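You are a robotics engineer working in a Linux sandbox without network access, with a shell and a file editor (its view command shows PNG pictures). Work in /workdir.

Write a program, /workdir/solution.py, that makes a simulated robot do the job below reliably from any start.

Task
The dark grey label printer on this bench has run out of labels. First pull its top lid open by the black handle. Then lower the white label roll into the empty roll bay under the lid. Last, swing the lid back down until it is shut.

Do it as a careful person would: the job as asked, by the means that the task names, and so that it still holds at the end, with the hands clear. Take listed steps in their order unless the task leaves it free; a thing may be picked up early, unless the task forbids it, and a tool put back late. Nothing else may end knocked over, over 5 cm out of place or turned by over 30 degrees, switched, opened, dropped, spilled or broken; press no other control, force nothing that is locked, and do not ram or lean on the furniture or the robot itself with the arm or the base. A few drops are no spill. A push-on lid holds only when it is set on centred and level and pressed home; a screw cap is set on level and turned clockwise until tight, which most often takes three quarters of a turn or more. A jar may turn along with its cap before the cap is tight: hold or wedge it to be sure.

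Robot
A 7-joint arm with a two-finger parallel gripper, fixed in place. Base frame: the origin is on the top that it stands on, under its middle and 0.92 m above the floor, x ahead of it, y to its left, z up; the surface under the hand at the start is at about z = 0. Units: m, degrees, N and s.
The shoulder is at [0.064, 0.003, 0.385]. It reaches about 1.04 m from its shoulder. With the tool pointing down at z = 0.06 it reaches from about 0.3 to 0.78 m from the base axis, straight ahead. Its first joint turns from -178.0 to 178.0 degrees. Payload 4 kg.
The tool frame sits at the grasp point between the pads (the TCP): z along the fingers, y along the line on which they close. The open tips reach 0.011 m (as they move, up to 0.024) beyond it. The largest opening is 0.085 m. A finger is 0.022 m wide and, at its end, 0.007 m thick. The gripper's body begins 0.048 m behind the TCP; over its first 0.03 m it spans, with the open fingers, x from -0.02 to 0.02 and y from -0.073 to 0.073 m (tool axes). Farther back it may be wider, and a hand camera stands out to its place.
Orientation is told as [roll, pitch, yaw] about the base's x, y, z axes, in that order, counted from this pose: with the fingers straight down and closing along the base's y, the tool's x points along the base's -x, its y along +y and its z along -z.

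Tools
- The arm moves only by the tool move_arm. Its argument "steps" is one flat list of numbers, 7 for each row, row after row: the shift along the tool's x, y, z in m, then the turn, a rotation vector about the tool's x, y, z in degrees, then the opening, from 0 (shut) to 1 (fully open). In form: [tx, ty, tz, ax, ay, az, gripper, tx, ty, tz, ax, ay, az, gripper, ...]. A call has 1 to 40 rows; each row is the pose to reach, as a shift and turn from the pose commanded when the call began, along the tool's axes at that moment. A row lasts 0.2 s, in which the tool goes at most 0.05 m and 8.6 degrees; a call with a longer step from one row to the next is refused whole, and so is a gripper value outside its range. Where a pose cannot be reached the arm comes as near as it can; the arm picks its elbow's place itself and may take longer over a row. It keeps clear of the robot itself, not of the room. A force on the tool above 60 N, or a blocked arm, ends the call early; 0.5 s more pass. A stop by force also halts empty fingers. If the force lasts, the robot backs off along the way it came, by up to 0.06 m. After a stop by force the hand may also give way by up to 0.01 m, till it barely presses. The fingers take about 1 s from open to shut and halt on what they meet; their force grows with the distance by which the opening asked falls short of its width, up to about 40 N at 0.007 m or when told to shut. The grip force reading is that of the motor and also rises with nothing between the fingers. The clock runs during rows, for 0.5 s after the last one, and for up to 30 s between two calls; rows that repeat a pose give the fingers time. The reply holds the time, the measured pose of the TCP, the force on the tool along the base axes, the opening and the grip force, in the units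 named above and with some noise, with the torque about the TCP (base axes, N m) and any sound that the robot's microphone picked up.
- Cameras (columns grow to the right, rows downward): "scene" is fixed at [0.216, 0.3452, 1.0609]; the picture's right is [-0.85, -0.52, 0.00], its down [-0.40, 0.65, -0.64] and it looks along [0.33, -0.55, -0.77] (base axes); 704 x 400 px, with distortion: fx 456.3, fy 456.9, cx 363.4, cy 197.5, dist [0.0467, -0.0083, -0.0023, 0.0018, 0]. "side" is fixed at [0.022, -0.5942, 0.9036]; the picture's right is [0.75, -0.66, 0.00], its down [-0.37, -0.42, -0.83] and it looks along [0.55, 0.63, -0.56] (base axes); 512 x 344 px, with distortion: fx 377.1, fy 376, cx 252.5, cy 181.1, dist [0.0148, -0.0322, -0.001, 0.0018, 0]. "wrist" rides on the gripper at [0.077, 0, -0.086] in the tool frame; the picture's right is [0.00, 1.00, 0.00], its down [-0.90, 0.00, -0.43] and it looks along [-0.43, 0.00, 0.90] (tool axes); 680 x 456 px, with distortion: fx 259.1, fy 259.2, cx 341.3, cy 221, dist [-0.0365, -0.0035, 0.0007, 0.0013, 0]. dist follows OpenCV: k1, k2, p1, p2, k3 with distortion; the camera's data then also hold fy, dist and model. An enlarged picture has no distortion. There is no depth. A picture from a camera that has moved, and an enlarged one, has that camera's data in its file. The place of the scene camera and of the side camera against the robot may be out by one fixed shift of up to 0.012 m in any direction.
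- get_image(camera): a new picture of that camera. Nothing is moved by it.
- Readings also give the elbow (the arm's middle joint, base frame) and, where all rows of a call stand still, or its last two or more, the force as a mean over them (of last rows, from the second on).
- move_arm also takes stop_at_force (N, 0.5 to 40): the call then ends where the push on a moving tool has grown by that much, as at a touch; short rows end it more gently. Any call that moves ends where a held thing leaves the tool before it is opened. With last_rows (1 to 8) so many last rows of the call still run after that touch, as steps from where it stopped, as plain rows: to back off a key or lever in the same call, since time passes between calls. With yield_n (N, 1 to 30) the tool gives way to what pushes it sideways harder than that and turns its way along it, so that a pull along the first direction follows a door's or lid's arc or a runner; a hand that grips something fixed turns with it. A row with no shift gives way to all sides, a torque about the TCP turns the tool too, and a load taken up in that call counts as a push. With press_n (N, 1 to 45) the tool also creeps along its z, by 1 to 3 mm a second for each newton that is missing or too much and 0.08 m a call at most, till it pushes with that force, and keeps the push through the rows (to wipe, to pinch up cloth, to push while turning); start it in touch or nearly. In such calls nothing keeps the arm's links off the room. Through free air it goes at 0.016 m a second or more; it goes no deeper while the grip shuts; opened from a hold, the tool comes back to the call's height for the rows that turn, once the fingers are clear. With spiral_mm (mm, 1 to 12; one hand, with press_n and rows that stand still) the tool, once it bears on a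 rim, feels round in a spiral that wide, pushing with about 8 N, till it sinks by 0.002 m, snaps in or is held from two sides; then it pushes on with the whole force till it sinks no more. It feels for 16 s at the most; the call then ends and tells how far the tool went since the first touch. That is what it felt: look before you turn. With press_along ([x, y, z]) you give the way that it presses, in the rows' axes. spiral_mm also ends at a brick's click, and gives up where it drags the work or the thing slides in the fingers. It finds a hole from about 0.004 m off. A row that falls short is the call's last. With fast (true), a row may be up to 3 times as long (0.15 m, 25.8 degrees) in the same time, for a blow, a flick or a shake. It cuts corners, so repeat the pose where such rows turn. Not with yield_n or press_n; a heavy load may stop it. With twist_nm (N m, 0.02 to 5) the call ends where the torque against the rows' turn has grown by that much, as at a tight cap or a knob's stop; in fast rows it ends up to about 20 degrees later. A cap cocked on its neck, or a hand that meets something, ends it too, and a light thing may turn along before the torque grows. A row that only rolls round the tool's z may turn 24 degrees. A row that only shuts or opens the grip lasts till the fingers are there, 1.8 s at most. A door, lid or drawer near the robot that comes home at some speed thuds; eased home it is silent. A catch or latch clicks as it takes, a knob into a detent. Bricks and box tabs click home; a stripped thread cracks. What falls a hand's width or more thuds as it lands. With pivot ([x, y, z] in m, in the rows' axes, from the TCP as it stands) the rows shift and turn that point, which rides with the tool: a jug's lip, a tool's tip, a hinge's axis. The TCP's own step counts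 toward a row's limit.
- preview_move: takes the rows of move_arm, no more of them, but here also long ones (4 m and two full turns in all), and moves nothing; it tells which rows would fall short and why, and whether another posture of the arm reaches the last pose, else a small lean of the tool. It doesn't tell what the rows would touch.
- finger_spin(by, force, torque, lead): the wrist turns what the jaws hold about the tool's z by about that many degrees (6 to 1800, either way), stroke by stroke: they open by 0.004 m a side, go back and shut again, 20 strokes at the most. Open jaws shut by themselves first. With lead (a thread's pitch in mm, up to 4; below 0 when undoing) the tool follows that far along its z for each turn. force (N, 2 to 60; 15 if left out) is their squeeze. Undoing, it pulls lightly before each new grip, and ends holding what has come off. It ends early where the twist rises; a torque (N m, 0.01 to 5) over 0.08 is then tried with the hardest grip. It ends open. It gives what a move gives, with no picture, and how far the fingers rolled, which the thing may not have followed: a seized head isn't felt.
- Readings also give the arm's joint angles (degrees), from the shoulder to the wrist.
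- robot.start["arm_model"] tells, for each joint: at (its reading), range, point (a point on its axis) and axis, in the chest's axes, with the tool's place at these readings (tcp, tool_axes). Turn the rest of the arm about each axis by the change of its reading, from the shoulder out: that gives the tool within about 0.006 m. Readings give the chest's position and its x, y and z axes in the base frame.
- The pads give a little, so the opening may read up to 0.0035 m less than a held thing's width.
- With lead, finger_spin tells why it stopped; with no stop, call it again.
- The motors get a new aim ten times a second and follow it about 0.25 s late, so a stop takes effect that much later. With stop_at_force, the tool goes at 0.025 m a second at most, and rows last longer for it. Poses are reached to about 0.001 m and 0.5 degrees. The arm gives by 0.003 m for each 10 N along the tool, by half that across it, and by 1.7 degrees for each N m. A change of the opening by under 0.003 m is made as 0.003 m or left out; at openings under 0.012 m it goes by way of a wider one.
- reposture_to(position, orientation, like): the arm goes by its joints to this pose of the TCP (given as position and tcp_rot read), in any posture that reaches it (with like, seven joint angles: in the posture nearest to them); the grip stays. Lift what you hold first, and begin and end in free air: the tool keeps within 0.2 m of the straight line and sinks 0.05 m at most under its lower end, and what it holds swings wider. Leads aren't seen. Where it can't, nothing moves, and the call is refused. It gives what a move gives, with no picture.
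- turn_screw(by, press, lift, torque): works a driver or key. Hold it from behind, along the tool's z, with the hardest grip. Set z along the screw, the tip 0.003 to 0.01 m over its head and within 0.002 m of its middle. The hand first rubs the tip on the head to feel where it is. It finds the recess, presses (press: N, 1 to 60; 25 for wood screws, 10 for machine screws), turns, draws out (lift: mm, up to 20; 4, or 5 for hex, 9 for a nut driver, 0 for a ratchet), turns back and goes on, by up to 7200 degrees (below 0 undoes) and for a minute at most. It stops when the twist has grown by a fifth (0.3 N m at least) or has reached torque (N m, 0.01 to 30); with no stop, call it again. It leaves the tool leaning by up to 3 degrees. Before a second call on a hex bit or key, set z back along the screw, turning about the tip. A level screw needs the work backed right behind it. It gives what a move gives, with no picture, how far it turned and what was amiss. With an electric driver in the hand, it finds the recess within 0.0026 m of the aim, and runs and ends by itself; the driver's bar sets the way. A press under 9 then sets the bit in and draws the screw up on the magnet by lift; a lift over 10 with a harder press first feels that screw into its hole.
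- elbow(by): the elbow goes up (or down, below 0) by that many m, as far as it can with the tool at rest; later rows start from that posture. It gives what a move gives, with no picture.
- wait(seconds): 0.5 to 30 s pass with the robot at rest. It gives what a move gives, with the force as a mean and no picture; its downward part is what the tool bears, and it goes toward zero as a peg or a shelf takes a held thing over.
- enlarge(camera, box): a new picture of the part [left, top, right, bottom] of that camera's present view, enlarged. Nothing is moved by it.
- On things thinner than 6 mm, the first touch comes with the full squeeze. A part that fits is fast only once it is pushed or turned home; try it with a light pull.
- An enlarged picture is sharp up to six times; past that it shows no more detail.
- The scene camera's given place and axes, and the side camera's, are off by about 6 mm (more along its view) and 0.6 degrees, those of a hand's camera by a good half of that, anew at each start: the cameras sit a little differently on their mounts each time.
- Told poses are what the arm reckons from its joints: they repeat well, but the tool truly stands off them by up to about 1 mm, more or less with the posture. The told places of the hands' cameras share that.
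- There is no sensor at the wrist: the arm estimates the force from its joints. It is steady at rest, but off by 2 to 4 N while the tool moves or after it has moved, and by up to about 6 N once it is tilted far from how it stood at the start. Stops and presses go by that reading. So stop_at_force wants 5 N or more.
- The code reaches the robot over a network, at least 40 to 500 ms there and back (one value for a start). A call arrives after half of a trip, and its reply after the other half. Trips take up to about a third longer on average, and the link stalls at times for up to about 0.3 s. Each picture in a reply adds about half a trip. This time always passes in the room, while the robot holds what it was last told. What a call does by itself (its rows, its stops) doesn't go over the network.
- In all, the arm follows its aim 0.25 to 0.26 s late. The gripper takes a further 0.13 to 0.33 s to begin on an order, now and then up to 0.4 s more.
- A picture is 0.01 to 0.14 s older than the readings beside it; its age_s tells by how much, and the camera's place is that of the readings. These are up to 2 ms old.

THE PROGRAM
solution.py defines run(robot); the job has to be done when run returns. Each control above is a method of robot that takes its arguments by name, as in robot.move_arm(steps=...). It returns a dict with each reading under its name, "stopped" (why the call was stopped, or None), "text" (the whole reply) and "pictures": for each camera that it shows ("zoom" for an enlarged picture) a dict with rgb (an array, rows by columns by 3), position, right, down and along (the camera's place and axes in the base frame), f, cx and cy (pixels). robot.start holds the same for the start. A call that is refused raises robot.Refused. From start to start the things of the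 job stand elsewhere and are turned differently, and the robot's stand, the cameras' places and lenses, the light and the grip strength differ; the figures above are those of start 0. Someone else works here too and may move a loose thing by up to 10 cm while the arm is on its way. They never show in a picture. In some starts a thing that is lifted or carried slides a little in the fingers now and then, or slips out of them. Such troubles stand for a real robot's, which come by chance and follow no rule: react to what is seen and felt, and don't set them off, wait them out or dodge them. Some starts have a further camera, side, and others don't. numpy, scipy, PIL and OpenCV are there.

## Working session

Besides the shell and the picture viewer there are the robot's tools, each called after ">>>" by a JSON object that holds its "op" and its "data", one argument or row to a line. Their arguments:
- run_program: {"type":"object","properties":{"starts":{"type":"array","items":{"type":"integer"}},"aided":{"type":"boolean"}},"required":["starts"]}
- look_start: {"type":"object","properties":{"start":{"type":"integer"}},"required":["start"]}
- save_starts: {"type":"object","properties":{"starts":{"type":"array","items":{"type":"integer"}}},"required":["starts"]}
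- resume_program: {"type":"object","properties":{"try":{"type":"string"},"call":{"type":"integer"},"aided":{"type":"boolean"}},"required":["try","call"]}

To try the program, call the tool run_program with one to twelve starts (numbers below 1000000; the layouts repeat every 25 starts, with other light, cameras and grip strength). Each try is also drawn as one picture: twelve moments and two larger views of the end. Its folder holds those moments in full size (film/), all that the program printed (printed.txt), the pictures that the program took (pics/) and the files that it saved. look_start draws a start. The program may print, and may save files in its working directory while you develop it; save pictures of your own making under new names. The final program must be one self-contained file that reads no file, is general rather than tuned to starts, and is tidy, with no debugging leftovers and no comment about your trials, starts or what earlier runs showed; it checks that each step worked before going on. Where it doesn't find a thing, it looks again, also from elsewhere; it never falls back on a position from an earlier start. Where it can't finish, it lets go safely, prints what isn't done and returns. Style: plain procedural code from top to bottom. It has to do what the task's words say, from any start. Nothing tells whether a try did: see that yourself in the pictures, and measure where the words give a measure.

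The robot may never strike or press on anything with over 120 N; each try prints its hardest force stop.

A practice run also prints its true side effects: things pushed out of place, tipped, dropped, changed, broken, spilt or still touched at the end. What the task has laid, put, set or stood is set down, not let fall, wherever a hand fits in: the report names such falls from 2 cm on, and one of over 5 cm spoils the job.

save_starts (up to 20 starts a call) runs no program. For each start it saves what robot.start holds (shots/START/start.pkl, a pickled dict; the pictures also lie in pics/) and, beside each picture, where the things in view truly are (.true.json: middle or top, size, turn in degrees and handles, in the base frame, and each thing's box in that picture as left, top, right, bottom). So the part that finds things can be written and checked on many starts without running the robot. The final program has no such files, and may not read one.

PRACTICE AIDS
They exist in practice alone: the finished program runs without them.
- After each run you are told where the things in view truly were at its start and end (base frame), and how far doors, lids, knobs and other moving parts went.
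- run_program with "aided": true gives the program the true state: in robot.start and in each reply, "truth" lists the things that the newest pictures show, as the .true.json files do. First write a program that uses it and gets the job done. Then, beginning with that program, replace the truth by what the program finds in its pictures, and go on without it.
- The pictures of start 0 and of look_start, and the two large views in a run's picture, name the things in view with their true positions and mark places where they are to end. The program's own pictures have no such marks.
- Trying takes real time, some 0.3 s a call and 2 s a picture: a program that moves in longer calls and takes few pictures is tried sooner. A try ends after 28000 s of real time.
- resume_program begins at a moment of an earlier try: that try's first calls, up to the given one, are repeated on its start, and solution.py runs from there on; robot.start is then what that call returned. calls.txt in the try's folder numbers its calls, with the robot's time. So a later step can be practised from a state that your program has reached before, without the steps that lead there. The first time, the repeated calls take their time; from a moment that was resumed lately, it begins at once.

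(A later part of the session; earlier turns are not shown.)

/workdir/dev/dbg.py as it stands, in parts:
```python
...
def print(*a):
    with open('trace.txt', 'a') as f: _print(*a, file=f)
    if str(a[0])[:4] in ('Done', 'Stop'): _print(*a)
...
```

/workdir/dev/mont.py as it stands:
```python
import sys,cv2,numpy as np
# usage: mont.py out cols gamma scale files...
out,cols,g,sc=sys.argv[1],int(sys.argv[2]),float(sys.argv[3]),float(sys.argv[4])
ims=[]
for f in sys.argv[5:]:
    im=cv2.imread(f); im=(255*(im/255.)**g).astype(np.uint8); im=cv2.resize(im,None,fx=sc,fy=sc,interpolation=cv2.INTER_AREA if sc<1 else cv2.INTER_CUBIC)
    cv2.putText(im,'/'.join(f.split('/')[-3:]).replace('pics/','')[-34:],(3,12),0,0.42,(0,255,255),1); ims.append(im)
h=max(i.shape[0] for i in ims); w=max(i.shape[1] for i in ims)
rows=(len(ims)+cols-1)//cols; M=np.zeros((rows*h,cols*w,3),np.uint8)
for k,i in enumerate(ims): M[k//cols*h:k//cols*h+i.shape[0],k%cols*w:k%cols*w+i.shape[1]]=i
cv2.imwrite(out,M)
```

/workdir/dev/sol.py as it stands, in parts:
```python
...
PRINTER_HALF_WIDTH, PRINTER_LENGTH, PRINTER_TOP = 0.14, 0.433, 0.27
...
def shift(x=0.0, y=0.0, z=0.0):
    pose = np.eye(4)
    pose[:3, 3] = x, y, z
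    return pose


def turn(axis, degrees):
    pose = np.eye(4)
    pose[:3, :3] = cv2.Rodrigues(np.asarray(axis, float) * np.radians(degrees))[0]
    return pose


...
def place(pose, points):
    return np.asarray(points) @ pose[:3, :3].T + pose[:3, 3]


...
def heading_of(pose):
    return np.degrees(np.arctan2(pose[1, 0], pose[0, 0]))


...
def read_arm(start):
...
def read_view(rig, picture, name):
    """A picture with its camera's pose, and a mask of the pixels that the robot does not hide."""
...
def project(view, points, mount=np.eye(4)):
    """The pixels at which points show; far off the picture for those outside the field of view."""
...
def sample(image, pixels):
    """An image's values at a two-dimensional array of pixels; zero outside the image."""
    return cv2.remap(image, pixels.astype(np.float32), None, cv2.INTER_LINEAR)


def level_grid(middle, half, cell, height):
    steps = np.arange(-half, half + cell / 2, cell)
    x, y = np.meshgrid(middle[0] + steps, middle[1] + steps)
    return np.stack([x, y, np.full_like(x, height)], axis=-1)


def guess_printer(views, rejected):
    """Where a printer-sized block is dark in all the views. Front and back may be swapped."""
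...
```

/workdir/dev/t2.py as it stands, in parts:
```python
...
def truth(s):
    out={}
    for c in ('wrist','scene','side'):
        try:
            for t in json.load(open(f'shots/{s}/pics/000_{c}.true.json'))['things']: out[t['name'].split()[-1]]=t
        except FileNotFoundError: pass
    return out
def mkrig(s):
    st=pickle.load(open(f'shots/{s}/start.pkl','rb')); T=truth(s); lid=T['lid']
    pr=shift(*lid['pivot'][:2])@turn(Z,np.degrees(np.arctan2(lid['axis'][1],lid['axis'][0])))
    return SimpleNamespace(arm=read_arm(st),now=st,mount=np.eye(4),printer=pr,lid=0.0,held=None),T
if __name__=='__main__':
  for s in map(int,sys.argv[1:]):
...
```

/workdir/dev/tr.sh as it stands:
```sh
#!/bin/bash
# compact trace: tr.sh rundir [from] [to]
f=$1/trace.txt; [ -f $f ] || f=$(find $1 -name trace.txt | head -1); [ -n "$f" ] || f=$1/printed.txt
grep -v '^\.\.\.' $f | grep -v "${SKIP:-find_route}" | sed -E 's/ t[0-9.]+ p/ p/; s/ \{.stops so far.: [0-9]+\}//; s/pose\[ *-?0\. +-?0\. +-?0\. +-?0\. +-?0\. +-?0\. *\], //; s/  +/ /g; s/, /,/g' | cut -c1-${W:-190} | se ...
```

>>> {"op": "run_program", "data": {
  "starts": [75,76,77,78,79,80,81,82,83,84,86,87],
  "aided": true
}}

```text
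start 75: the program ran to its end; ended at 158 s after 68 calls; force stops 0; side effects: none; picture: runs/017_start75/film.png
truly, at the start (base frame, m): invoice label printer lid middle [0.65, -0.08, 0.261], turned to -0.0 degrees (shut 0.0, open 100.0); label roll middle [0.423, -0.077, 0.052], turned 135.0 degrees
truly, at the end (base frame, m): invoice label printer lid middle [0.65, -0.08, 0.261], turned to -0.0 degrees (shut 0.0, open 100.0); label roll middle [0.652, -0.093, 0.142], turned 70.0 degrees
truly, parts that move: invoice label printer lid turns from 0 (shut) to 100 (open) degrees: -0 at the start, -0 to 91.1 on the way, -0 at the end
Done: the roll stands in the bay and the lid is shut.

start 76: the program ran to its end; ended at 167 s after 71 calls; force stops 0; side effects: none; picture: runs/017_start76/film.png
truly, at the start (base frame, m): invoice label printer lid middle [0.516, 0.403, 0.261], turned to -0.0 degrees (shut 0.0, open 100.0); label roll middle [0.29, -0.13, 0.052], turned -123.0 degrees
truly, at the end (base frame, m): invoice label printer lid middle [0.516, 0.403, 0.261], turned to -0.0 degrees (shut 0.0, open 100.0); label roll middle [0.525, 0.396, 0.142], turned 30.0 degrees
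truly, parts that move: invoice label printer lid turns from 0 (shut) to 100 (open) degrees: -0 at the start, -0 to 91.9 on the way, -0 at the end
Done: the roll stands in the bay and the lid is shut.

start 77: the program ran to its end; ended at 157 s after 66 calls; force stops 0; side effects: none; picture: runs/017_start77/film.png
truly, at the start (base frame, m): invoice label printer lid middle [0.587, 0.191, 0.261], turned to -0.0 degrees (shut 0.0, open 100.0); label roll middle [0.324, 0.058, 0.052], turned -71.0 degrees
truly, at the end (base frame, m): invoice label printer lid middle [0.587, 0.191, 0.261], turned to -0.0 degrees (shut 0.0, open 100.0); label roll middle [0.596, 0.183, 0.142], turned 48.0 degrees
truly, parts that move: invoice label printer lid turns from 0 (shut) to 100 (open) degrees: -0 at the start, -0 to 87.5 on the way, -0 at the end; invoice label printer print button slides from 0 (shut) to 4 (open) mm: -0 at the start, -0 to -0 on the way, -0 at the end
Done: the roll stands in the bay and the lid is shut.

start 78: the program ran to its end; ended at 197 s after 82 calls; force stops 0; side effects: none; picture: runs/017_start78/film.png
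truly, at the start (base frame, m): invoice label printer lid middle [0.445, 0.304, 0.261], turned to -0.0 degrees (shut 0.0, open 100.0); label roll middle [0.685, 0.15, 0.052], turned -170.0 degrees
truly, at the end (base frame, m): invoice label printer lid middle [0.445, 0.304, 0.261], turned to -0.0 degrees (shut 0.0, open 100.0); label roll middle [0.453, 0.312, 0.142], turned -51.0 degrees
truly, parts that move: invoice label printer lid turns from 0 (shut) to 100 (open) degrees: -0 at the start, -0 to 91.2 on the way, -0 at the end
Done: the roll stands in the bay and the lid is shut.

start 79: the program ran to its end; ended at 183 s after 84 calls; force stops 0; side effects: none; picture: runs/017_start79/film.png
truly, at the start (base frame, m): invoice label printer lid middle [0.657, 0.191, 0.261], turned to -0.0 degrees (shut 0.0, open 100.0); label roll middle [0.515, -0.106, 0.052], turned 125.0 degrees
truly, at the end (base frame, m): invoice label printer lid middle [0.657, 0.191, 0.261], turned to -0.0 degrees (shut 0.0, open 100.0); label roll middle [0.668, 0.184, 0.142], turned -175.0 degrees
truly, parts that move: invoice label printer lid turns from 0 (shut) to 100 (open) degrees: -0 at the start, -0 to 90.8 on the way, -0 at the end
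Done: the roll stands in the bay and the lid is shut.

start 80: the program ran to its end; ended at 350 s after 159 calls; force stops 0; side effects: none; picture: runs/017_start80/film.png
truly, at the start (base frame, m): invoice label printer lid middle [0.53, 0.1, 0.261], turned to -0.0 degrees (shut 0.0, open 100.0); label roll middle [0.571, -0.28, 0.052], turned 158.0 degrees
truly, at the end (base frame, m): invoice label printer lid middle [0.53, 0.1, 0.261], turned to -0.0 degrees (shut 0.0, open 100.0); label roll middle [0.541, 0.101, 0.142], turned 97.0 degrees
truly, parts that move: invoice label printer lid turns from 0 (shut) to 100 (open) degrees: -0 at the start, -0 to 90.4 on the way, -0 at the end; invoice label printer power switch turns from 0 (shut) to 90 (open) degrees: -0 at the start, -0 to -0 on the way, -0 at the end; invoice label printer print button slides from 0 (shut) to 4 (open) mm: -0 at the start, -0 to -0 on the way, -0 at the end
Done: the roll stands in the bay and the lid is shut.

start 81: the program ran to its end; ended at 199 s after 95 calls; force stops 0; side effects: none; picture: runs/017_start81/film.png
truly, at the start (base frame, m): invoice label printer lid middle [0.516, -0.233, 0.261], turned to -0.0 degrees (shut 0.0, open 100.0); label roll middle [0.008, -0.814, 0.052], turned -9.0 degrees
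truly, at the end (base frame, m): invoice label printer lid middle [0.516, -0.233, 0.261], turned to -0.0 degrees (shut 0.0, open 100.0); label roll middle [0.525, -0.241, 0.142], turned -9.0 degrees
truly, parts that move: invoice label printer lid turns from 0 (shut) to 100 (open) degrees: -0 at the start, -0 to 91.3 on the way, -0 at the end; invoice label printer power switch turns from 0 (shut) to 90 (open) degrees: -0 at the start, -0 to -0 on the way, -0 at the end
Done: the roll stands in the bay and the lid is shut.

start 82: the program ran to its end; ended at 188 s after 83 calls; force stops 0; side effects: none; picture: runs/017_start82/film.png
truly, at the start (base frame, m): invoice label printer lid middle [0.445, 0.304, 0.261], turned to -0.0 degrees (shut 0.0, open 100.0); label roll middle [0.59, 0.016, 0.052], turned 172.0 degrees
truly, at the end (base frame, m): invoice label printer lid middle [0.445, 0.304, 0.261], turned to -0.0 degrees (shut 0.0, open 100.0); label roll middle [0.452, 0.311, 0.142], turned 127.0 degrees
truly, parts that move: invoice label printer lid turns from 0 (shut) to 100 (open) degrees: -0 at the start, -0 to 90.5 on the way, -0 at the end; invoice label printer power switch turns from 0 (shut) to 90 (open) degrees: -0 at the start, -0 to -0 on the way, -0 at the end
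Done: the roll stands in the bay and the lid is shut.

start 83: the program ran to its end; ended at 181 s after 67 calls; force stops 0; side effects: none; picture: runs/017_start83/film.png
truly, at the start (base frame, m): invoice label printer lid middle [0.545, -0.375, 0.261], turned to -0.0 degrees (shut 0.0, open 100.0); label roll middle [0.382, 0.069, 0.052], turned 30.0 degrees
truly, at the end (base frame, m): invoice label printer lid middle [0.545, -0.375, 0.261], turned to -0.0 degrees (shut 0.0, open 100.0); label roll middle [0.537, -0.383, 0.142], turned 17.0 degrees
truly, parts that move: invoice label printer lid turns from 0 (shut) to 100 (open) degrees: -0 at the start, -0 to 91.6 on the way, -0 at the end; invoice label printer power switch turns from 0 (shut) to 90 (open) degrees: -0 at the start, -0 to -0 on the way, -0 at the end
Done: the roll stands in the bay and the lid is shut.

start 84: the program ran to its end; ended at 179 s after 83 calls; force stops 0; side effects: none; picture: runs/017_start84/film.png
truly, at the start (base frame, m): invoice label printer lid middle [0.445, 0.304, 0.261], turned to -0.0 degrees (shut 0.0, open 100.0); label roll middle [0.745, -0.05, 0.052], turned -175.0 degrees
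truly, at the end (base frame, m): invoice label printer lid middle [0.445, 0.304, 0.261], turned to -0.0 degrees (shut 0.0, open 100.0); label roll middle [0.453, 0.312, 0.142], turned -40.0 degrees
truly, parts that move: invoice label printer lid turns from 0 (shut) to 100 (open) degrees: -0 at the start, -0 to 90.6 on the way, -0 at the end; invoice label printer power switch turns from 0 (shut) to 90 (open) degrees: -0 at the start, -0 to -0 on the way, -0 at the end
Done: the roll stands in the bay and the lid is shut.

start 86: the program ran to its end; ended at 228 s after 100 calls; force stops 0; side effects: none; picture: runs/017_start86/film.png
truly, at the start (base frame, m): invoice label printer lid middle [0.304, 0.516, 0.261], turned to -0.0 degrees (shut 0.0, open 100.0); label roll middle [0.837, -0.06, 0.052], turned -60.0 degrees
truly, at the end (base frame, m): invoice label printer lid middle [0.304, 0.516, 0.261], turned to -0.0 degrees (shut 0.0, open 100.0); label roll middle [0.313, 0.525, 0.142], turned -58.0 degrees
truly, parts that move: invoice label printer lid turns from 0 (shut) to 100 (open) degrees: -0 at the start, -0 to 91.4 on the way, -0 at the end; invoice label printer power switch turns from 0 (shut) to 90 (open) degrees: -0 at the start, -0 to -0 on the way, -0 at the end
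Done: the roll stands in the bay and the lid is shut.

start 87: the program ran to its end; ended at 156 s after 68 calls; force stops 0; side effects: none; picture: runs/017_start87/film.png
truly, at the start (base frame, m): invoice label printer lid middle [0.516, 0.333, 0.261], turned to -0.0 degrees (shut 0.0, open 100.0); label roll middle [0.348, 0.016, 0.052], turned 8.0 degrees
truly, at the end (base frame, m): invoice label printer lid middle [0.516, 0.333, 0.261], turned to -0.0 degrees (shut 0.0, open 100.0); label roll middle [0.524, 0.324, 0.142], turned 127.0 degrees
truly, parts that move: invoice label printer lid turns from 0 (shut) to 100 (open) degrees: -0 at the start, -0 to 91.2 on the way, -0 at the end
Done: the roll stands in the bay and the lid is shut.
```

```bash
cd /workdir; python3 dev/sum.py 'runs/017*'; for d in runs/017*; do echo -n "$(basename $d):$(ls $d/pics | grep -c '000_side.png') "; done
```

```text
017_start75 | P err -0.6,0.4,0.4,-0.57° | lid 91.1:91.0(0.73) | lid -0.0:0.0(0.92,hi) | grip -14 -3 -3 5/2° 4/2° 4/2° 4 11 | sh .00 .94 .95 .85 .84
017_start76 | P err 0.0,-0.1,0.2,-0.09° | lid 91.7:91.9(0.79) | lid -0.0:0.0(0.91,hi) | grip -14 -12/2° -14 -12 -12 -12 -12 | sh .97 .77 .93 .96 .79
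017_start77 | P err -1.6,1.0,0.3,-0.03° | lid 87.5:87.6(0.77) | lid -0.0:0.2(0.81,hi) | grip -14 -14 -14 -15 -15 -14 -15 -14 | sh .00 .95 .95 .95 .81
017_start78 | P err -1.3,-0.2,0.7,-0.06° | lid 69.6:70.0(0.52) | lid 91.2:91.5(0.92) | lid 64.8:64.9(0.83) | lid -0.0:0.9(0.60,hi) | grip -14 -15 -15 -14 -14 -14 -14 -14 -11 | sh .00 .95 .94 .92 .79
017_start79 | P err -0.5,0.3,0.2,-0.20° | lid 77.2:77.3(0.74) | lid 90.8:90.7(0.93) | lid 70.5:70.4(0.80) | lid -0.0:0.3(0.60,hi) | grip -15 -15 -16 -15 -16 -15 -15 | sh .00 .94 .94 .94 .79
017_start80 | REFUSED@73 | P err -0.8,-0.1,0.2,-0.08° | lid 69.6:69.9(0.53) | lid 90.4:90.5(0.88) | lid 63.7:63.7(0.85) | lid -0.0:0.6(0.54,hi) | grip -14 -14 -14 -15 -14 -13 -14 -14 -14 | sh .00 .90 .95 .98 .81
017_start81 | P err 1.1,0.4,0.9,0.09° | lid 70.0:70.2(0.51) | lid 91.3:91.3(0.72) | drawn | lid 64.9:64.8(0.86) | lid -0.0:0.6(0.77,hi) | grip -5 -3 -14 -13 -13 -13 -13 -13 -14 -13 | sh .00 .92 .00 .88 .90 .92 .85
017_start82 | P err -0.8,-0.3,0.7,-0.12° | lid 69.7:69.4(0.90,hi) | lid 90.5:90.2(0.73) | lid 63.6:63.8(0.84) | lid -0.0:0.8(0.54,hi) | grip -14 -13 -14 -14 -14 -13 | sh .00 .94 .94 .93 .76
017_start83 | P err 0.9,0.1,0.7,0.16° | lid 91.5:91.7(0.68) | lid -0.0:0.0(0.92,hi) | grip -13 -12 -13 -12 -9 -6 -7 -6 | sh .00 .92 .90 .89 .82
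017_start84 | P err -1.4,-0.1,-0.1,0.00° | lid 69.8:70.0(0.58) | lid 90.6:90.9(0.91) | lid 64.2:64.3(0.88) | lid -0.0:0.3(0.93,hi) | grip -15 -16 -15 -15 -15 -14 -15 -14 | sh .99 .89 .95 .95 .79
017_start86 | REFUSED@3 | P err -0.7,0.3,-0.1,-0.09° | lid 66.0:66.3(0.61) | lid 91.1:91.4(0.69) | drawn | lid 61.0:60.8(0.90) | lid -0.0:0.0(0.81,hi) | grip -10 -8 -15 -15 -15 -15 -10 -10 -11 -10 | sh .00 .85 .00 .90 .95 .97 .81
017_start87 | P err -0.6,-0.9,0.3,-0.23° | lid 91.2:91.3(0.67) | lid -0.0:0.0(0.94,hi) | grip -14 -14 -13 -14 -14 -14 -14 -9 | sh .00 .89 .98 .97 .84
017_start75:1 017_start76:1 017_start77:1 017_start78:1 017_start79:1 017_start80:1 017_start81:1 017_start82:1 017_start83:1 017_start84:1 017_start86:1 017_start87:1 
```

```bash
cd /workdir; W=170 dev/tr.sh runs/017_start80 1 75; W=170 SKIP=xxx dev/tr.sh runs/017_start86 1 14
```

```text
TRUE {'name': 'invoice label printer lid','centre': [0.53,0.1,0.261],'axis': [0.0,1.0,0.0],'pivot': [0.67,0.1,0.27]}
TRUE {'name': 'label roll','centre': [0.571,-0.28,0.052]}
1 repost p[0.3638,0.1226,0.6071] r[-0.1,-0.2,-99.3] F[0.2,-0.3,1.1] op0.0852/0.0 q[12,5,-12,64,1,111,58] TRUE lid -0.0 TRUE roll ([0.571,-0.28,0.052],0,158.0)
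2 repost p[0.3685,0.1271,0.5844] r[0.2,-0.1,161.4] F[-0.6,-0.1,-0.3] op0.0852/0.2 q[17,5,-6,69,1,107,-41]
3 repost p[0.3711,0.1315,0.5608] r[-0.1,0.2,62.2] F[-1.3,-0.7,2.4] op0.0852/0.2 q[22,4,-1,74,0,102,-141]
6 repost p[0.3261,0.1279,0.4608] r[0.2,-0.2,151.9] F[0.7,0.0,2.5] op0.0852/0.0 q[21,-2,-4,98,0,84,-53]
9 repost p[0.3488,0.0894,0.5604] r[0.1,0.2,-118.0] F[0.2,-0.4,-1.5] op0.0852/0.1 q[18,-1,1,79,0,102,45]
12 repost p[0.3934,0.0925,0.4615] r[-0.2,0.1,-28.0] F[-0.4,-0.3,1.8] op0.0852/0.1 q[15,5,-1,91,0,84,137]
# share printer 0.08
# share printer 0.24
18 repost p[0.4579,0.0545,0.5601] r[6.9,2.5,-104.1] F[-0.7,-1.4,-0.3] op0.0852/0.0 q[9,7,2,71,0,95,68]
19 repost p[0.4853,0.0012,0.6575] r[0.1,14.9,-179.7] F[-0.8,0.8,-1.2] op0.0852/0.0 q[1,10,2,50,-1,105,1]
23 repost p[0.4535,-0.1619,0.6568] r[0.0,14.8,157.4] F[1.0,1.5,0.6] op0.0852/0.1 q[-19,10,5,50,-1,105,1]
24 repost p[0.3618,-0.3004,0.657] r[0.0,15.1,135.0] F[1.1,0.2,1.0] op0.0852/0.0 q[-45,10,0,50,0,105,0]
28 repost p[0.406,-0.0455,0.6114] r[-7.1,2.6,100.6] F[0.7,-1.6,0.9] op0.0852/0.1 q[-18,2,-11,67,1,104,-72]
29 repost p[0.2891,0.1317,0.5605] r[-0.2,-0.1,66.7] F[1.6,-1.5,0.3] op0.0852/0.1 q[28,-6,-1,84,0,102,-143]
32 repost p[0.245,0.125,0.4609] r[0.1,0.0,156.5] F[1.0,-0.7,1.8] op0.0852/0.0 q[32,-12,-1,107,0,85,-57]
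35 repost p[0.2703,0.0885,0.56] r[0.1,0.1,-113.7] F[0.3,-0.5,-1.0] op0.0852/0.3 q[22,-11,0,88,0,103,44]
38 repost p[0.3144,0.0951,0.4608] r[0.1,0.3,-23.5] F[0.3,-1.0,2.1] op0.0852/0.1 q[24,-6,4,102,0,84,136]
# share printer 0.38
# share printer 0.35
41 repost p[0.3832,-0.0942,0.5301] r[4.9,-0.2,-105.8] F[0.5,-0.6,0.5] op0.0852/0.1 q[-1,-1,15,85,0,91,90]
42 repost p[0.2929,-0.3099,0.5964] r[7.2,7.2,172.7] F[0.8,0.5,0.0] op0.0852/0.1 q[-49,5,5,68,-1,98,46]
43 repost p[0.0607,-0.426,0.6575] r[0.0,15.0,90.1] F[0.9,0.2,0.0] op0.0852/0.1 q[-86,10,6,50,-2,105,1]
47 repost p[-0.1024,-0.3938,0.657] r[-0.3,14.9,67.5] F[0.8,-1.3,-1.4] op0.0852/0.2 q[-106,10,10,50,-3,105,2]
48 repost p[-0.2403,-0.3015,0.6575] r[-0.2,15.0,45.0] F[0.4,-1.7,0.5] op0.0852/0.1 q[-132,10,4,50,-1,105,1]
52 repost p[0.0613,-0.4255,0.6574] r[-0.2,15.1,90.1] F[-2.6,-1.1,0.2] op0.0852/0.0 q[-89,10,2,50,-1,105,0]
53 repost p[0.3623,-0.3001,0.6573] r[0.2,14.8,135.0] F[-2.0,-1.3,0.8] op0.0852/0.2 q[-45,10,-1,50,0,105,0]
54 repost p[0.4854,0.0018,0.6577] r[-0.1,15.0,179.8] F[-0.6,-1.5,1.4] op0.0852/0.0 q[0,10,0,50,0,105,0]
55 repost p[0.3594,0.302,0.6575] r[0.2,15.3,-135.1] F[2.0,-2.0,-1.0] op0.0852/0.0 q[41,10,-6,50,2,105,-1]
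59 repost p[0.3443,0.2077,0.6114] r[7.2,2.8,-77.3] F[0.9,1.0,0.2] op0.0852/0.1 q[30,2,-7,66,1,103,66]
60 repost p[0.3023,0.1221,0.56] r[0.1,-0.3,-20.4] F[0.3,0.3,1.6] op0.0852/0.1 q[25,-5,-2,83,0,102,133]
63 repost p[0.2672,0.0946,0.4613] r[-0.2,-0.1,-110.2] F[0.1,-1.1,1.1] op0.0852/0.1 q[24,-12,0,106,0,85,46]
66 repost p[0.2576,0.1379,0.5601] r[-0.1,0.0,160.1] F[0.2,-2.0,-1.5] op0.0852/0.1 q[32,-9,-2,86,0,103,-54]
69 repost p[0.2928,0.1649,0.4609] r[0.0,0.2,69.9] F[0.0,-0.1,1.3] op0.0852/0.1 q[28,-3,-7,100,0,84,-145]
# share printer 0.07
# share printer 0.06
72 repost p[0.2592,0.3133,0.5621] r[-7.1,2.1,164.7] F[0.4,-1.4,0.2] op0.0852/0.2 q[53,3,-5,75,0,94,-73]
73 reposture_to REFUSED it found no way there; nothing moved
74 move_a p[0.1327,0.4188,0.658] r[0.0,15.0,-100.1] F[1.6,-0.9,-1.1] op0.0852/0.1 q[60,12,-30,49,9,106,-6]
78 repost p[0.3446,0.3059,0.6053] r[6.6,2.5,-64.9] F[-0.2,0.8,0.5] op0.0852/0.1 q[34,13,-19,56,5,105,64]
79 repost p[0.4506,0.0974,0.5598] r[0.2,-0.2,-30.9] F[0.0,0.0,0.8] op0.0852/0.0 q[11,13,-4,63,1,104,135]
82 repost p[0.4109,0.0771,0.4614] r[0.0,-0.2,-120.4] F[0.8,-0.4,1.2] op0.0852/0.1 q[16,6,5,90,0,84,48]
85 repost p[0.4099,0.122,0.5599] r[-0.2,0.1,149.3] F[-0.1,-0.2,-0.7] op0.0852/0.0 q[22,8,4,69,-1,102,-49]
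88 repost p[0.4492,0.1423,0.4611] r[0.1,0.1,59.5] F[0.5,-0.2,1.3] op0.0852/0.0 q[21,14,2,80,0,86,-140]
# share printer 0.80
# share printer 0.54
# find_printer -> None [13.1s]
# printer pose[ 0.6692 0.0999 0.0002 0. 0. 89.9162] mount pose[-0.0025 0.0013 0.0022 -0.0486 -0.1763 -0.075 ]
# plan_bar_stroke -> {'hold': {'lean': -75,'side': 180,'tilt': 0},'width': '0.021','start': '0.000','end': '70','tip_over': '15','strain': '23.608','joints': '[30,-9,0,13
91 move_a p[0.4493,0.1423,0.4612] r[0.1,0.1,59.5] F[0.4,-0.2,1.3] op0.0212/0.0 q[21,14,2,80,0,86,-140]
92 repost p[0.4302,0.1056,0.4103] r[-0.2,16.7,160.5] F[-0.2,0.1,0.7] op0.0212/0.0 q[22,2,-3,106,13,60,-50]
93 repost p[0.383,0.1,0.3624] r[30.1,0.1,-89.9] F[0.5,-0.5,1.7] op0.0212/0.1 q[28,-10,-2,132,26,34,41]
94 move_a p[0.4129,0.0998,0.3099] r[30.0,0.1,-90.0] F[-0.5,0.4,2.4] op0.0212/0.0 q[25,1,-2,136,39,20,30]
# reach_lid -> True
95 move_a p[0.4135,0.1003,0.3105] r[30.1,0.2,-90.1] F[2.7,0.7,1.2] op0.0096/43.0 q[25,1,-2,136,39,21,30]
96 move_a p[0.6088,0.1006,0.531] r[4.9,-0.2,-90.4] F[-6.6,1.5,0.3] op0.01/42.6 q[14,34,9,36,-4,105,82] TRUE lid 69.6
97 move_a p[0.6091,0.1006,0.5313] r[4.8,-0.2,-90.5] F[-1.2,-1.2,-0.4] op0.0212/0.1 q[14,34,9,36,-4,105,81]
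98 move_a p[0.5998,0.1003,0.5852] r[20.0,0.1,-90.1] F[0.2,-0.4,-1.0] op0.0212/0.0 q[18,20,9,52,0,88,80]
# fit_lid -> (0.527,69.879)
# measure_lid -> True
# lidnow 69.9
# plan_bar_stroke -> {'hold': {'lean': -75,'side': 180,'tilt': -15},'width': '0.021','start': '69.879','end': '72','tip_over': '15','strain': '19.917','joints': '[0,20,0,
# plan_finger_stroke -> {'hold': {'lean': -8,'side': 180,'tilt': 0},'width': '0.085','start': '69.879','end': '92.000','tip_over': '15','strain': '11.059','joints': '[16,
101 move_a p[0.5993,0.1004,0.5854] r[20.0,0.1,-90.1] F[0.6,-0.8,-0.8] op0.0852/0.0 q[18,20,9,52,0,88,80]
102 repost p[0.5375,0.1004,0.5647] r[23.1,0.1,-90.1] F[1.1,-1.1,1.7] op0.0852/0.0 q[14,8,-1,73,6,76,74]
103 move_a p[0.5458,0.0998,0.5051] r[8.0,0.2,-90.2] F[0.0,-1.4,1.8] op0.0852/0.2 q[12,20,-1,65,2,88,77]
# reach_lid -> True
104 move_a p[0.6461,0.1005,0.5137] r[8.4,0.1,-90.0] F[-3.4,0.5,5.1] op0.0856/0.0 q[10,37,0,35,2,100,80] TRUE lid 90.1
105 move_a p[0.6461,0.1005,0.5136] r[8.4,0.1,-90.0] F[-3.2,0.5,4.7] op0.0856/0.1 q[10,37,0,35,2,100,80] TRUE lid 90.2
106 move_a p[0.6297,0.1004,0.5685] r[22.9,-0.1,-90.3] F[-0.7,-0.6,-0.2] op0.0852/0.1 q[12,22,0,54,5,82,77] TRUE lid 90.4
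# fit_lid -> (0.882,90.534)
# measure_lid -> True
# lidnow 90.5
109 move_a p[0.63,0.1004,0.5691] r[22.8,-0.1,-90.3] F[-0.7,-0.7,-0.1] op0.0532/0.1 q[12,22,0,54,5,82,78]
TRUE {'name': 'invoice label printer lid','centre': [0.304,0.516,0.261],'axis': [-0.71,0.71,0.0],'pivot': [0.403,0.615,0.27]}
TRUE {'name': 'label roll','centre': [0.837,-0.06,0.052]}
# find_route -> [[69,8,0,60,0,112,-143],[69,31,0,35,0,114,-143]]
1 repost p[0.3026,0.1657,0.6654] r[7.3,1.8,-85.1] F[0.7,-0.9,-0.3] op0.0851/0.1 q[109,-7,60,61,11,116,51] TRUE lid -0.0 TRUE roll ([0.837,-0.06,0.052],0,-60.0)
2 repost p[0.2399,0.2546,0.6518] r[-0.4,7.5,-169.2] F[1.2,-1.2,-0.2] op0.0851/0.0 q[100,0,41,61,6,114,-46]
3 reposture_to REFUSED it found no way there; nothing moved
4 move_a p[0.1863,0.3267,0.6095] r[0.0,0.1,106.0] F[0.2,-0.9,-0.2] op0.0851/0.0 q[66,8,-3,60,0,112,-143]
5 repost p[0.2433,0.4734,0.5597] r[0.1,0.2,106.1] F[-0.8,-0.5,-0.5] op0.0851/0.1 q[68,32,-2,35,1,114,-143]
# find_route -> ([71,21,0,70,0,89,-55])
8 repost p[0.2138,0.4398,0.4614] r[0.2,-0.1,-164.3] F[0.5,-1.4,-0.3] op0.0851/0.0 q[70,21,-1,70,0,89,-55]
# find_route -> ([65,24,0,47,0,109,41])
11 repost p[0.2566,0.4271,0.5602] r[0.1,0.2,-74.4] F[-0.5,-0.8,-0.3] op0.0851/0.1 q[63,24,-4,47,2,108,40]
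# find_route -> ([64,28,0,59,0,93,132])
14 repost p[0.2863,0.4603,0.4608] r[-0.1,0.1,16.2] F[-0.4,-1.0,1.0] op0.0851/0.0 q[61,28,-5,59,2,93,131]
```

```bash
cd /workdir; r=runs/017_start80; python3 dev/mont.py /tmp/a.png 3 0.8 0.9 $r/pics/000_scene.png $r/pics/000_wrist.png $(ls $r/pics/*_wrist.png | sed -n 2,8p)
```

```text
(no output)
```

View /tmp/a.png

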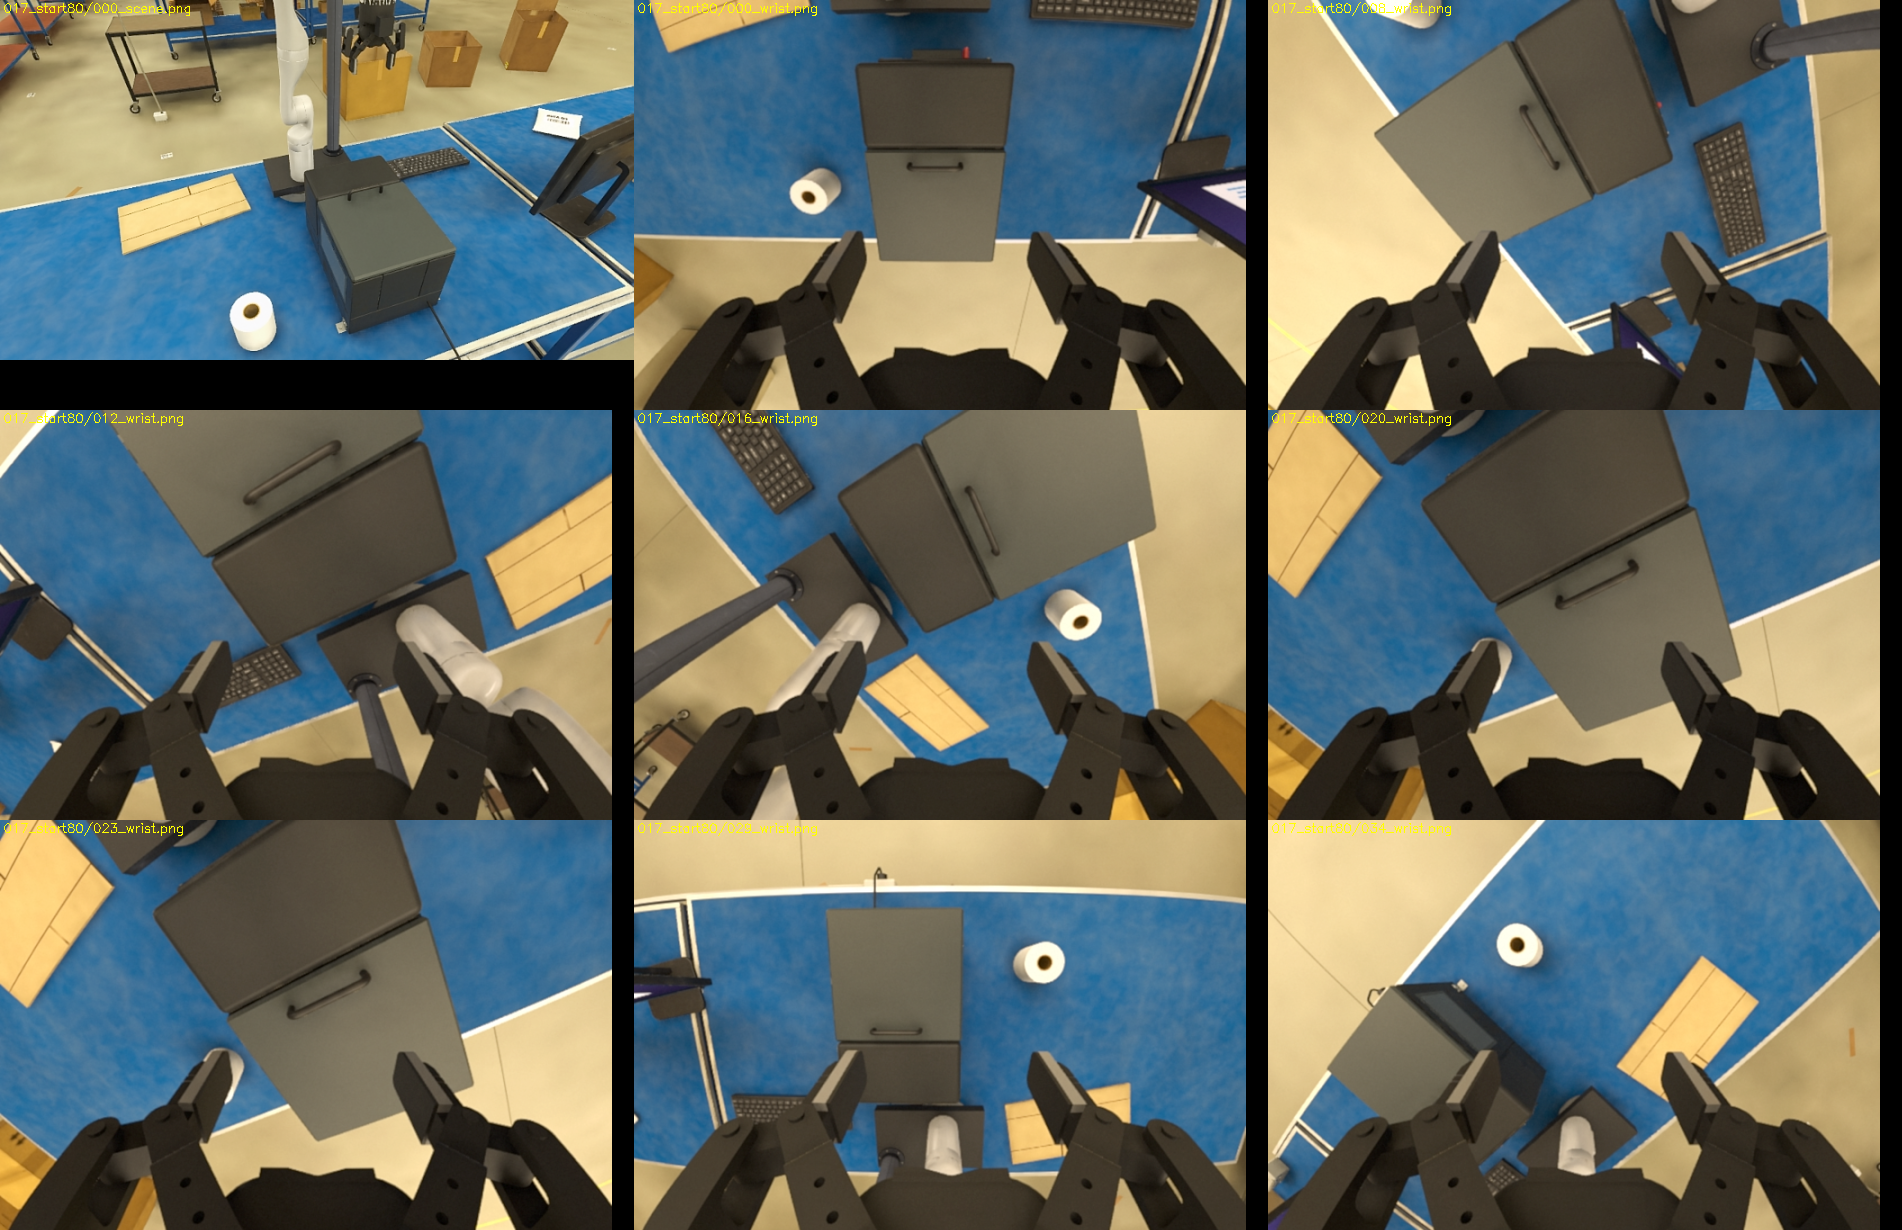

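>>> {"op": "save_starts", "data": {
  "starts": [100,101,102,103,104,105,106,107,108,109,110,111,112,125,126,127,128,129,130,131]
}}

```text
shots/100: start.pkl, pics/000_scene.true.json, pics/000_wrist.true.json, pics/000_side.true.json
shots/101: start.pkl, pics/000_scene.true.json, pics/000_wrist.true.json, pics/000_side.true.json
shots/102: start.pkl, pics/000_scene.true.json, pics/000_wrist.true.json, pics/000_side.true.json
shots/103: start.pkl, pics/000_scene.true.json, pics/000_wrist.true.json, pics/000_side.true.json
shots/104: start.pkl, pics/000_scene.true.json, pics/000_wrist.true.json, pics/000_side.true.json
shots/105: start.pkl, pics/000_scene.true.json, pics/000_wrist.true.json, pics/000_side.true.json
shots/106: start.pkl, pics/000_scene.true.json, pics/000_wrist.true.json, pics/000_side.true.json
shots/107: start.pkl, pics/000_scene.true.json, pics/000_wrist.true.json, pics/000_side.true.json
shots/108: start.pkl, pics/000_scene.true.json, pics/000_wrist.true.json, pics/000_side.true.json
shots/109: start.pkl, pics/000_scene.true.json, pics/000_wrist.true.json, pics/000_side.true.json
shots/110: start.pkl, pics/000_scene.true.json, pics/000_wrist.true.json, pics/000_side.true.json
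shots/111: start.pkl, pics/000_scene.true.json, pics/000_wrist.true.json, pics/000_side.true.json
shots/112: start.pkl, pics/000_scene.true.json, pics/000_wrist.true.json, pics/000_side.true.json
shots/125: start.pkl, pics/000_scene.true.json, pics/000_wrist.true.json, pics/000_side.true.json
shots/126: start.pkl, pics/000_scene.true.json, pics/000_wrist.true.json, pics/000_side.true.json
shots/127: start.pkl, pics/000_scene.true.json, pics/000_wrist.true.json, pics/000_side.true.json
shots/128: start.pkl, pics/000_scene.true.json, pics/000_wrist.true.json, pics/000_side.true.json
shots/129: start.pkl, pics/000_scene.true.json, pics/000_wrist.true.json, pics/000_side.true.json
shots/130: start.pkl, pics/000_scene.true.json, pics/000_wrist.true.json, pics/000_side.true.json
shots/131: start.pkl, pics/000_scene.true.json, pics/000_wrist.true.json, pics/000_side.true.json
```

>>> {"op": "save_starts", "data": {
  "starts": [132,133,134,135,136,137,150,151,152,153,154,155,156,157,158,159,160,161,162,80]
}}

```text
shots/132: start.pkl, pics/000_scene.true.json, pics/000_wrist.true.json, pics/000_side.true.json
shots/133: start.pkl, pics/000_scene.true.json, pics/000_wrist.true.json, pics/000_side.true.json
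shots/134: start.pkl, pics/000_scene.true.json, pics/000_wrist.true.json, pics/000_side.true.json
shots/135: start.pkl, pics/000_scene.true.json, pics/000_wrist.true.json, pics/000_side.true.json
shots/136: start.pkl, pics/000_scene.true.json, pics/000_wrist.true.json, pics/000_side.true.json
shots/137: start.pkl, pics/000_scene.true.json, pics/000_wrist.true.json, pics/000_side.true.json
shots/150: start.pkl, pics/000_scene.true.json, pics/000_wrist.true.json, pics/000_side.true.json
shots/151: start.pkl, pics/000_scene.true.json, pics/000_wrist.true.json, pics/000_side.true.json
shots/152: start.pkl, pics/000_scene.true.json, pics/000_wrist.true.json, pics/000_side.true.json
shots/153: start.pkl, pics/000_scene.true.json, pics/000_wrist.true.json, pics/000_side.true.json
shots/154: start.pkl, pics/000_scene.true.json, pics/000_wrist.true.json, pics/000_side.true.json
shots/155: start.pkl, pics/000_scene.true.json, pics/000_wrist.true.json, pics/000_side.true.json
shots/156: start.pkl, pics/000_scene.true.json, pics/000_wrist.true.json, pics/000_side.true.json
shots/157: start.pkl, pics/000_scene.true.json, pics/000_wrist.true.json, pics/000_side.true.json
shots/158: start.pkl, pics/000_scene.true.json, pics/000_wrist.true.json, pics/000_side.true.json
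shots/159: start.pkl, pics/000_scene.true.json, pics/000_wrist.true.json, pics/000_side.true.json
shots/160: start.pkl, pics/000_scene.true.json, pics/000_wrist.true.json, pics/000_side.true.json
shots/161: start.pkl, pics/000_scene.true.json, pics/000_wrist.true.json, pics/000_side.true.json
shots/162: start.pkl, pics/000_scene.true.json, pics/000_wrist.true.json, pics/000_side.true.json
shots/80: start.pkl, pics/000_scene.true.json, pics/000_wrist.true.json, pics/000_side.true.json
```

>>> {"op": "save_starts", "data": {
  "starts": [175,176,177,178,179,180,181,182,183,184,185,186,187,200,201,202,203,204,205,206]
}}

```text
shots/175: start.pkl, pics/000_scene.true.json, pics/000_wrist.true.json, pics/000_side.true.json
shots/176: start.pkl, pics/000_scene.true.json, pics/000_wrist.true.json, pics/000_side.true.json
shots/177: start.pkl, pics/000_scene.true.json, pics/000_wrist.true.json, pics/000_side.true.json
shots/178: start.pkl, pics/000_scene.true.json, pics/000_wrist.true.json, pics/000_side.true.json
shots/179: start.pkl, pics/000_scene.true.json, pics/000_wrist.true.json, pics/000_side.true.json
shots/180: start.pkl, pics/000_scene.true.json, pics/000_wrist.true.json, pics/000_side.true.json
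shots/181: start.pkl, pics/000_scene.true.json, pics/000_wrist.true.json, pics/000_side.true.json
shots/182: start.pkl, pics/000_scene.true.json, pics/000_wrist.true.json, pics/000_side.true.json
shots/183: start.pkl, pics/000_scene.true.json, pics/000_wrist.true.json, pics/000_side.true.json
shots/184: start.pkl, pics/000_scene.true.json, pics/000_wrist.true.json, pics/000_side.true.json
shots/185: start.pkl, pics/000_scene.true.json, pics/000_wrist.true.json, pics/000_side.true.json
shots/186: start.pkl, pics/000_scene.true.json, pics/000_wrist.true.json, pics/000_side.true.json
shots/187: start.pkl, pics/000_scene.true.json, pics/000_wrist.true.json, pics/000_side.true.json
shots/200: start.pkl, pics/000_scene.true.json, pics/000_wrist.true.json, pics/000_side.true.json
shots/201: start.pkl, pics/000_scene.true.json, pics/000_wrist.true.json, pics/000_side.true.json
shots/202: start.pkl, pics/000_scene.true.json, pics/000_wrist.true.json, pics/000_side.true.json
shots/203: start.pkl, pics/000_scene.true.json, pics/000_wrist.true.json, pics/000_side.true.json
shots/204: start.pkl, pics/000_scene.true.json, pics/000_wrist.true.json, pics/000_side.true.json
shots/205: start.pkl, pics/000_scene.true.json, pics/000_wrist.true.json, pics/000_side.true.json
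shots/206: start.pkl, pics/000_scene.true.json, pics/000_wrist.true.json, pics/000_side.true.json
```

>>> {"op": "save_starts", "data": {
  "starts": [207,208,209,210,211,212,225,226,227,228,229,230,231,232,233,234,235,236,237,250]
}}

```text
shots/207: start.pkl, pics/000_scene.true.json, pics/000_wrist.true.json, pics/000_side.true.json
shots/208: start.pkl, pics/000_scene.true.json, pics/000_wrist.true.json, pics/000_side.true.json
shots/209: start.pkl, pics/000_scene.true.json, pics/000_wrist.true.json, pics/000_side.true.json
shots/210: start.pkl, pics/000_scene.true.json, pics/000_wrist.true.json, pics/000_side.true.json
shots/211: start.pkl, pics/000_scene.true.json, pics/000_wrist.true.json, pics/000_side.true.json
shots/212: start.pkl, pics/000_scene.true.json, pics/000_wrist.true.json, pics/000_side.true.json
shots/225: start.pkl, pics/000_scene.true.json, pics/000_wrist.true.json, pics/000_side.true.json
shots/226: start.pkl, pics/000_scene.true.json, pics/000_wrist.true.json, pics/000_side.true.json
shots/227: start.pkl, pics/000_scene.true.json, pics/000_wrist.true.json, pics/000_side.true.json
shots/228: start.pkl, pics/000_scene.true.json, pics/000_wrist.true.json, pics/000_side.true.json
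shots/229: start.pkl, pics/000_scene.true.json, pics/000_wrist.true.json, pics/000_side.true.json
shots/230: start.pkl, pics/000_scene.true.json, pics/000_wrist.true.json, pics/000_side.true.json
shots/231: start.pkl, pics/000_scene.true.json, pics/000_wrist.true.json, pics/000_side.true.json
shots/232: start.pkl, pics/000_scene.true.json, pics/000_wrist.true.json, pics/000_side.true.json
shots/233: start.pkl, pics/000_scene.true.json, pics/000_wrist.true.json, pics/000_side.true.json
shots/234: start.pkl, pics/000_scene.true.json, pics/000_wrist.true.json, pics/000_side.true.json
shots/235: start.pkl, pics/000_scene.true.json, pics/000_wrist.true.json, pics/000_side.true.json
shots/236: start.pkl, pics/000_scene.true.json, pics/000_wrist.true.json, pics/000_side.true.json
shots/237: start.pkl, pics/000_scene.true.json, pics/000_wrist.true.json, pics/000_side.true.json
shots/250: start.pkl, pics/000_scene.true.json, pics/000_wrist.true.json, pics/000_side.true.json
```

```bash
cd /workdir; ls shots | wc -l; ls runs | tail -3; cat > dev/g1.py <<'E'
import sys,os,pickle; sys.path.insert(0,'dev')
from t2 import *
from multiprocessing import Pool
def load(s):
    st=pickle.load(open(f'shots/{s}/start.pkl','rb'))
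    T=truth(s)
    if 'lid' not in T: T=truth(s%25)
    lid=T['lid']; pr=shift(*lid['pivot'][:2])@turn(Z,np.degrees(np.arctan2(lid['axis'][1],lid['axis'][0])))
    rig=SimpleNamespace(arm=read_arm(st),now=st,mount=np.eye(4))
    return {n:read_view(rig,p,n) for n,p in st['pictures'].items()},pr
def err(g,pr):
    m=lambda p: place(p,(0,PRINTER_LENGTH/2,0))
    return 1000*np.linalg.norm(m(g)-m(pr)),abs((heading_of(g)-heading_of(pr)+90)%180-90)
STARTS=sorted(map(int,os.listdir('shots')))
def report(R):
    R=np.array(R)
    for k,name in enumerate(('all','noside')):
        e=R[:,k]; print(name,'mm',np.percentile(e[:,0],[50,90,97,100]).round(),'deg',np.percentile(e[:,1],[50,90,97,100]).round(),'bad',[(s,int(a),int(b)) for s,(a,b) in zip(STARTS,e) if a>28 or b>7])
def one(s):
    V,pr=load(s)
    return err(guess_printer(list(V.values()),[]),pr),err(guess_printer([V['scene'],V['wrist']],[]),pr)
if __name__=='__main__':
    report(Pool(2).map(one,STARTS))
E
time OMP_NUM_THREADS=1 python3 dev/g1.py
```

```text
93
017_start84
017_start86
017_start87
all mm [ 9. 18. 22. 26.] deg [0. 0. 0. 0.] bad []
noside mm [ 9. 20. 24. 94.] deg [ 0.  0.  0. 90.] bad [(80, 94, 90)]
real	0m22.987s
user	0m42.548s
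sys	0m0.732s
```

```bash
cd /workdir; cat > dev/g2.py <<'E'
import sys; sys.path.insert(0,'dev')
from g1 import *
from ov import grid
# colour statistics on the lid's top, the front top, and everything else, for each start view
rows=[]
for s in STARTS:
    V,pr=load(s)
    for n,v in V.items():
        level=np.percentile(v.rgb.max(axis=2),75); l90=np.percentile(v.rgb.max(axis=2),92)
        for part,(y,z) in dict(lid=(0.12,0.27),front=(0.36,0.261)).items():
            px=project(v,place(pr,level_grid((0,y),0.05,0.01,z))); ok=sample(v.free,px)>0.99
            if ok.sum()>30:
                c=np.median(sample(v.rgb,px)[ok],axis=0); rows.append((s,n,part,c.max(),np.ptp(c),level,l90))
for n in ('wrist','scene','side'):
    for part in ('lid','front'):
        A=np.array([r[3:] for r in rows if r[1]==n and r[2]==part]); P=[0,10,50,90,100]
        print(n,part,len(A),'value',np.percentile(A[:,0],P),'v/level',(100*np.percentile(A[:,0]/A[:,2],P)),'v/l92',(100*np.percentile(A[:,0]/A[:,3],P)),'sat',100*np.percentile(A[:,1]/A[:,0],P))
print([r for r in rows if r[0]==80])
E
python3 dev/g2.py
```

```text
wrist lid 91 value [ 38.6152  63.6133  80.3359  98.8164 117.0859] v/level [21.1012 39.6246 46.4497 56.2854 75.7105] v/l92 [19.0223 35.2178 40.3557 45.9161 48.2812] sat [10.9275 14.6866 19.3093 22.9502 41.2549]
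wrist front 87 value [34.5    39.865  51.3203 62.4375 80.9561] v/level [18.0806 24.2425 30.     36.7335 43.5147] v/l92 [15.7847 21.3147 25.1028 29.5814 35.8598] sat [ 8.4183 15.668  22.3705 27.1503 33.2603]
scene lid 93 value [ 57.      63.3012  76.1875  92.0656 129.4062] v/level [33.75   37.293  43.4848 51.1198 57.1283] v/l92 [30.8696 33.53   38.2703 43.7786 50.7475] sat [ 8.9321 14.1927 18.245  20.9569 27.1362]
scene front 90 value [31.2793 36.6236 46.502  64.5355 85.5625] v/level [18.3627 21.1835 27.3402 35.1306 51.5385] v/l92 [16.8445 19.7727 23.7387 31.3282 38.5057] sat [ 6.7561 15.0815 20.8181 26.3756 31.7404]
side lid 93 value [ 44.3438  66.9371  80.0615  96.359  114.3477] v/level [32.2416 38.7912 45.8984 51.2512 55.2643] v/l92 [29.0733 34.3782 40.6738 44.9279 50.3459] sat [ 8.39   14.2693 18.2071 21.8361 25.7303]
side front 84 value [25.3818 39.4491 53.8906 68.0928 84.5376] v/level [20.0321 22.965  30.473  36.9009 47.0109] v/l92 [18.0636 20.7784 26.3353 33.3037 35.863 ] sat [ 6.2673 14.6104 21.2775 27.6317 31.8182]
[(80, 'scene', 'lid', np.float32(83.40625), np.float32(15.8125), np.float32(178.0), np.float32(200.0)), (80, 'scene', 'front', np.float32(50.435547), np.float32(11.587891), np.float32(178.0), np.float32(200.0)), (80, 'wrist', 'lid', np.float32(96.15234), np.float32(28.152344), np.float32(127.0), np.float32(209.0)), (80, 'wrist', 'front', np.float32(55.26367), np.float32(18.38086), np.float32(127.0), np.float32(209.0)), (80, 'side', 'lid', np.float32(83.625), np.float32(16.113281), np.float32(213.0), np.float32(231.0)), (80, 'side', 'front', np.float32(50.26953), np.float32(12.972656), np.float32(213.0), np.float32(231.0))]
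```

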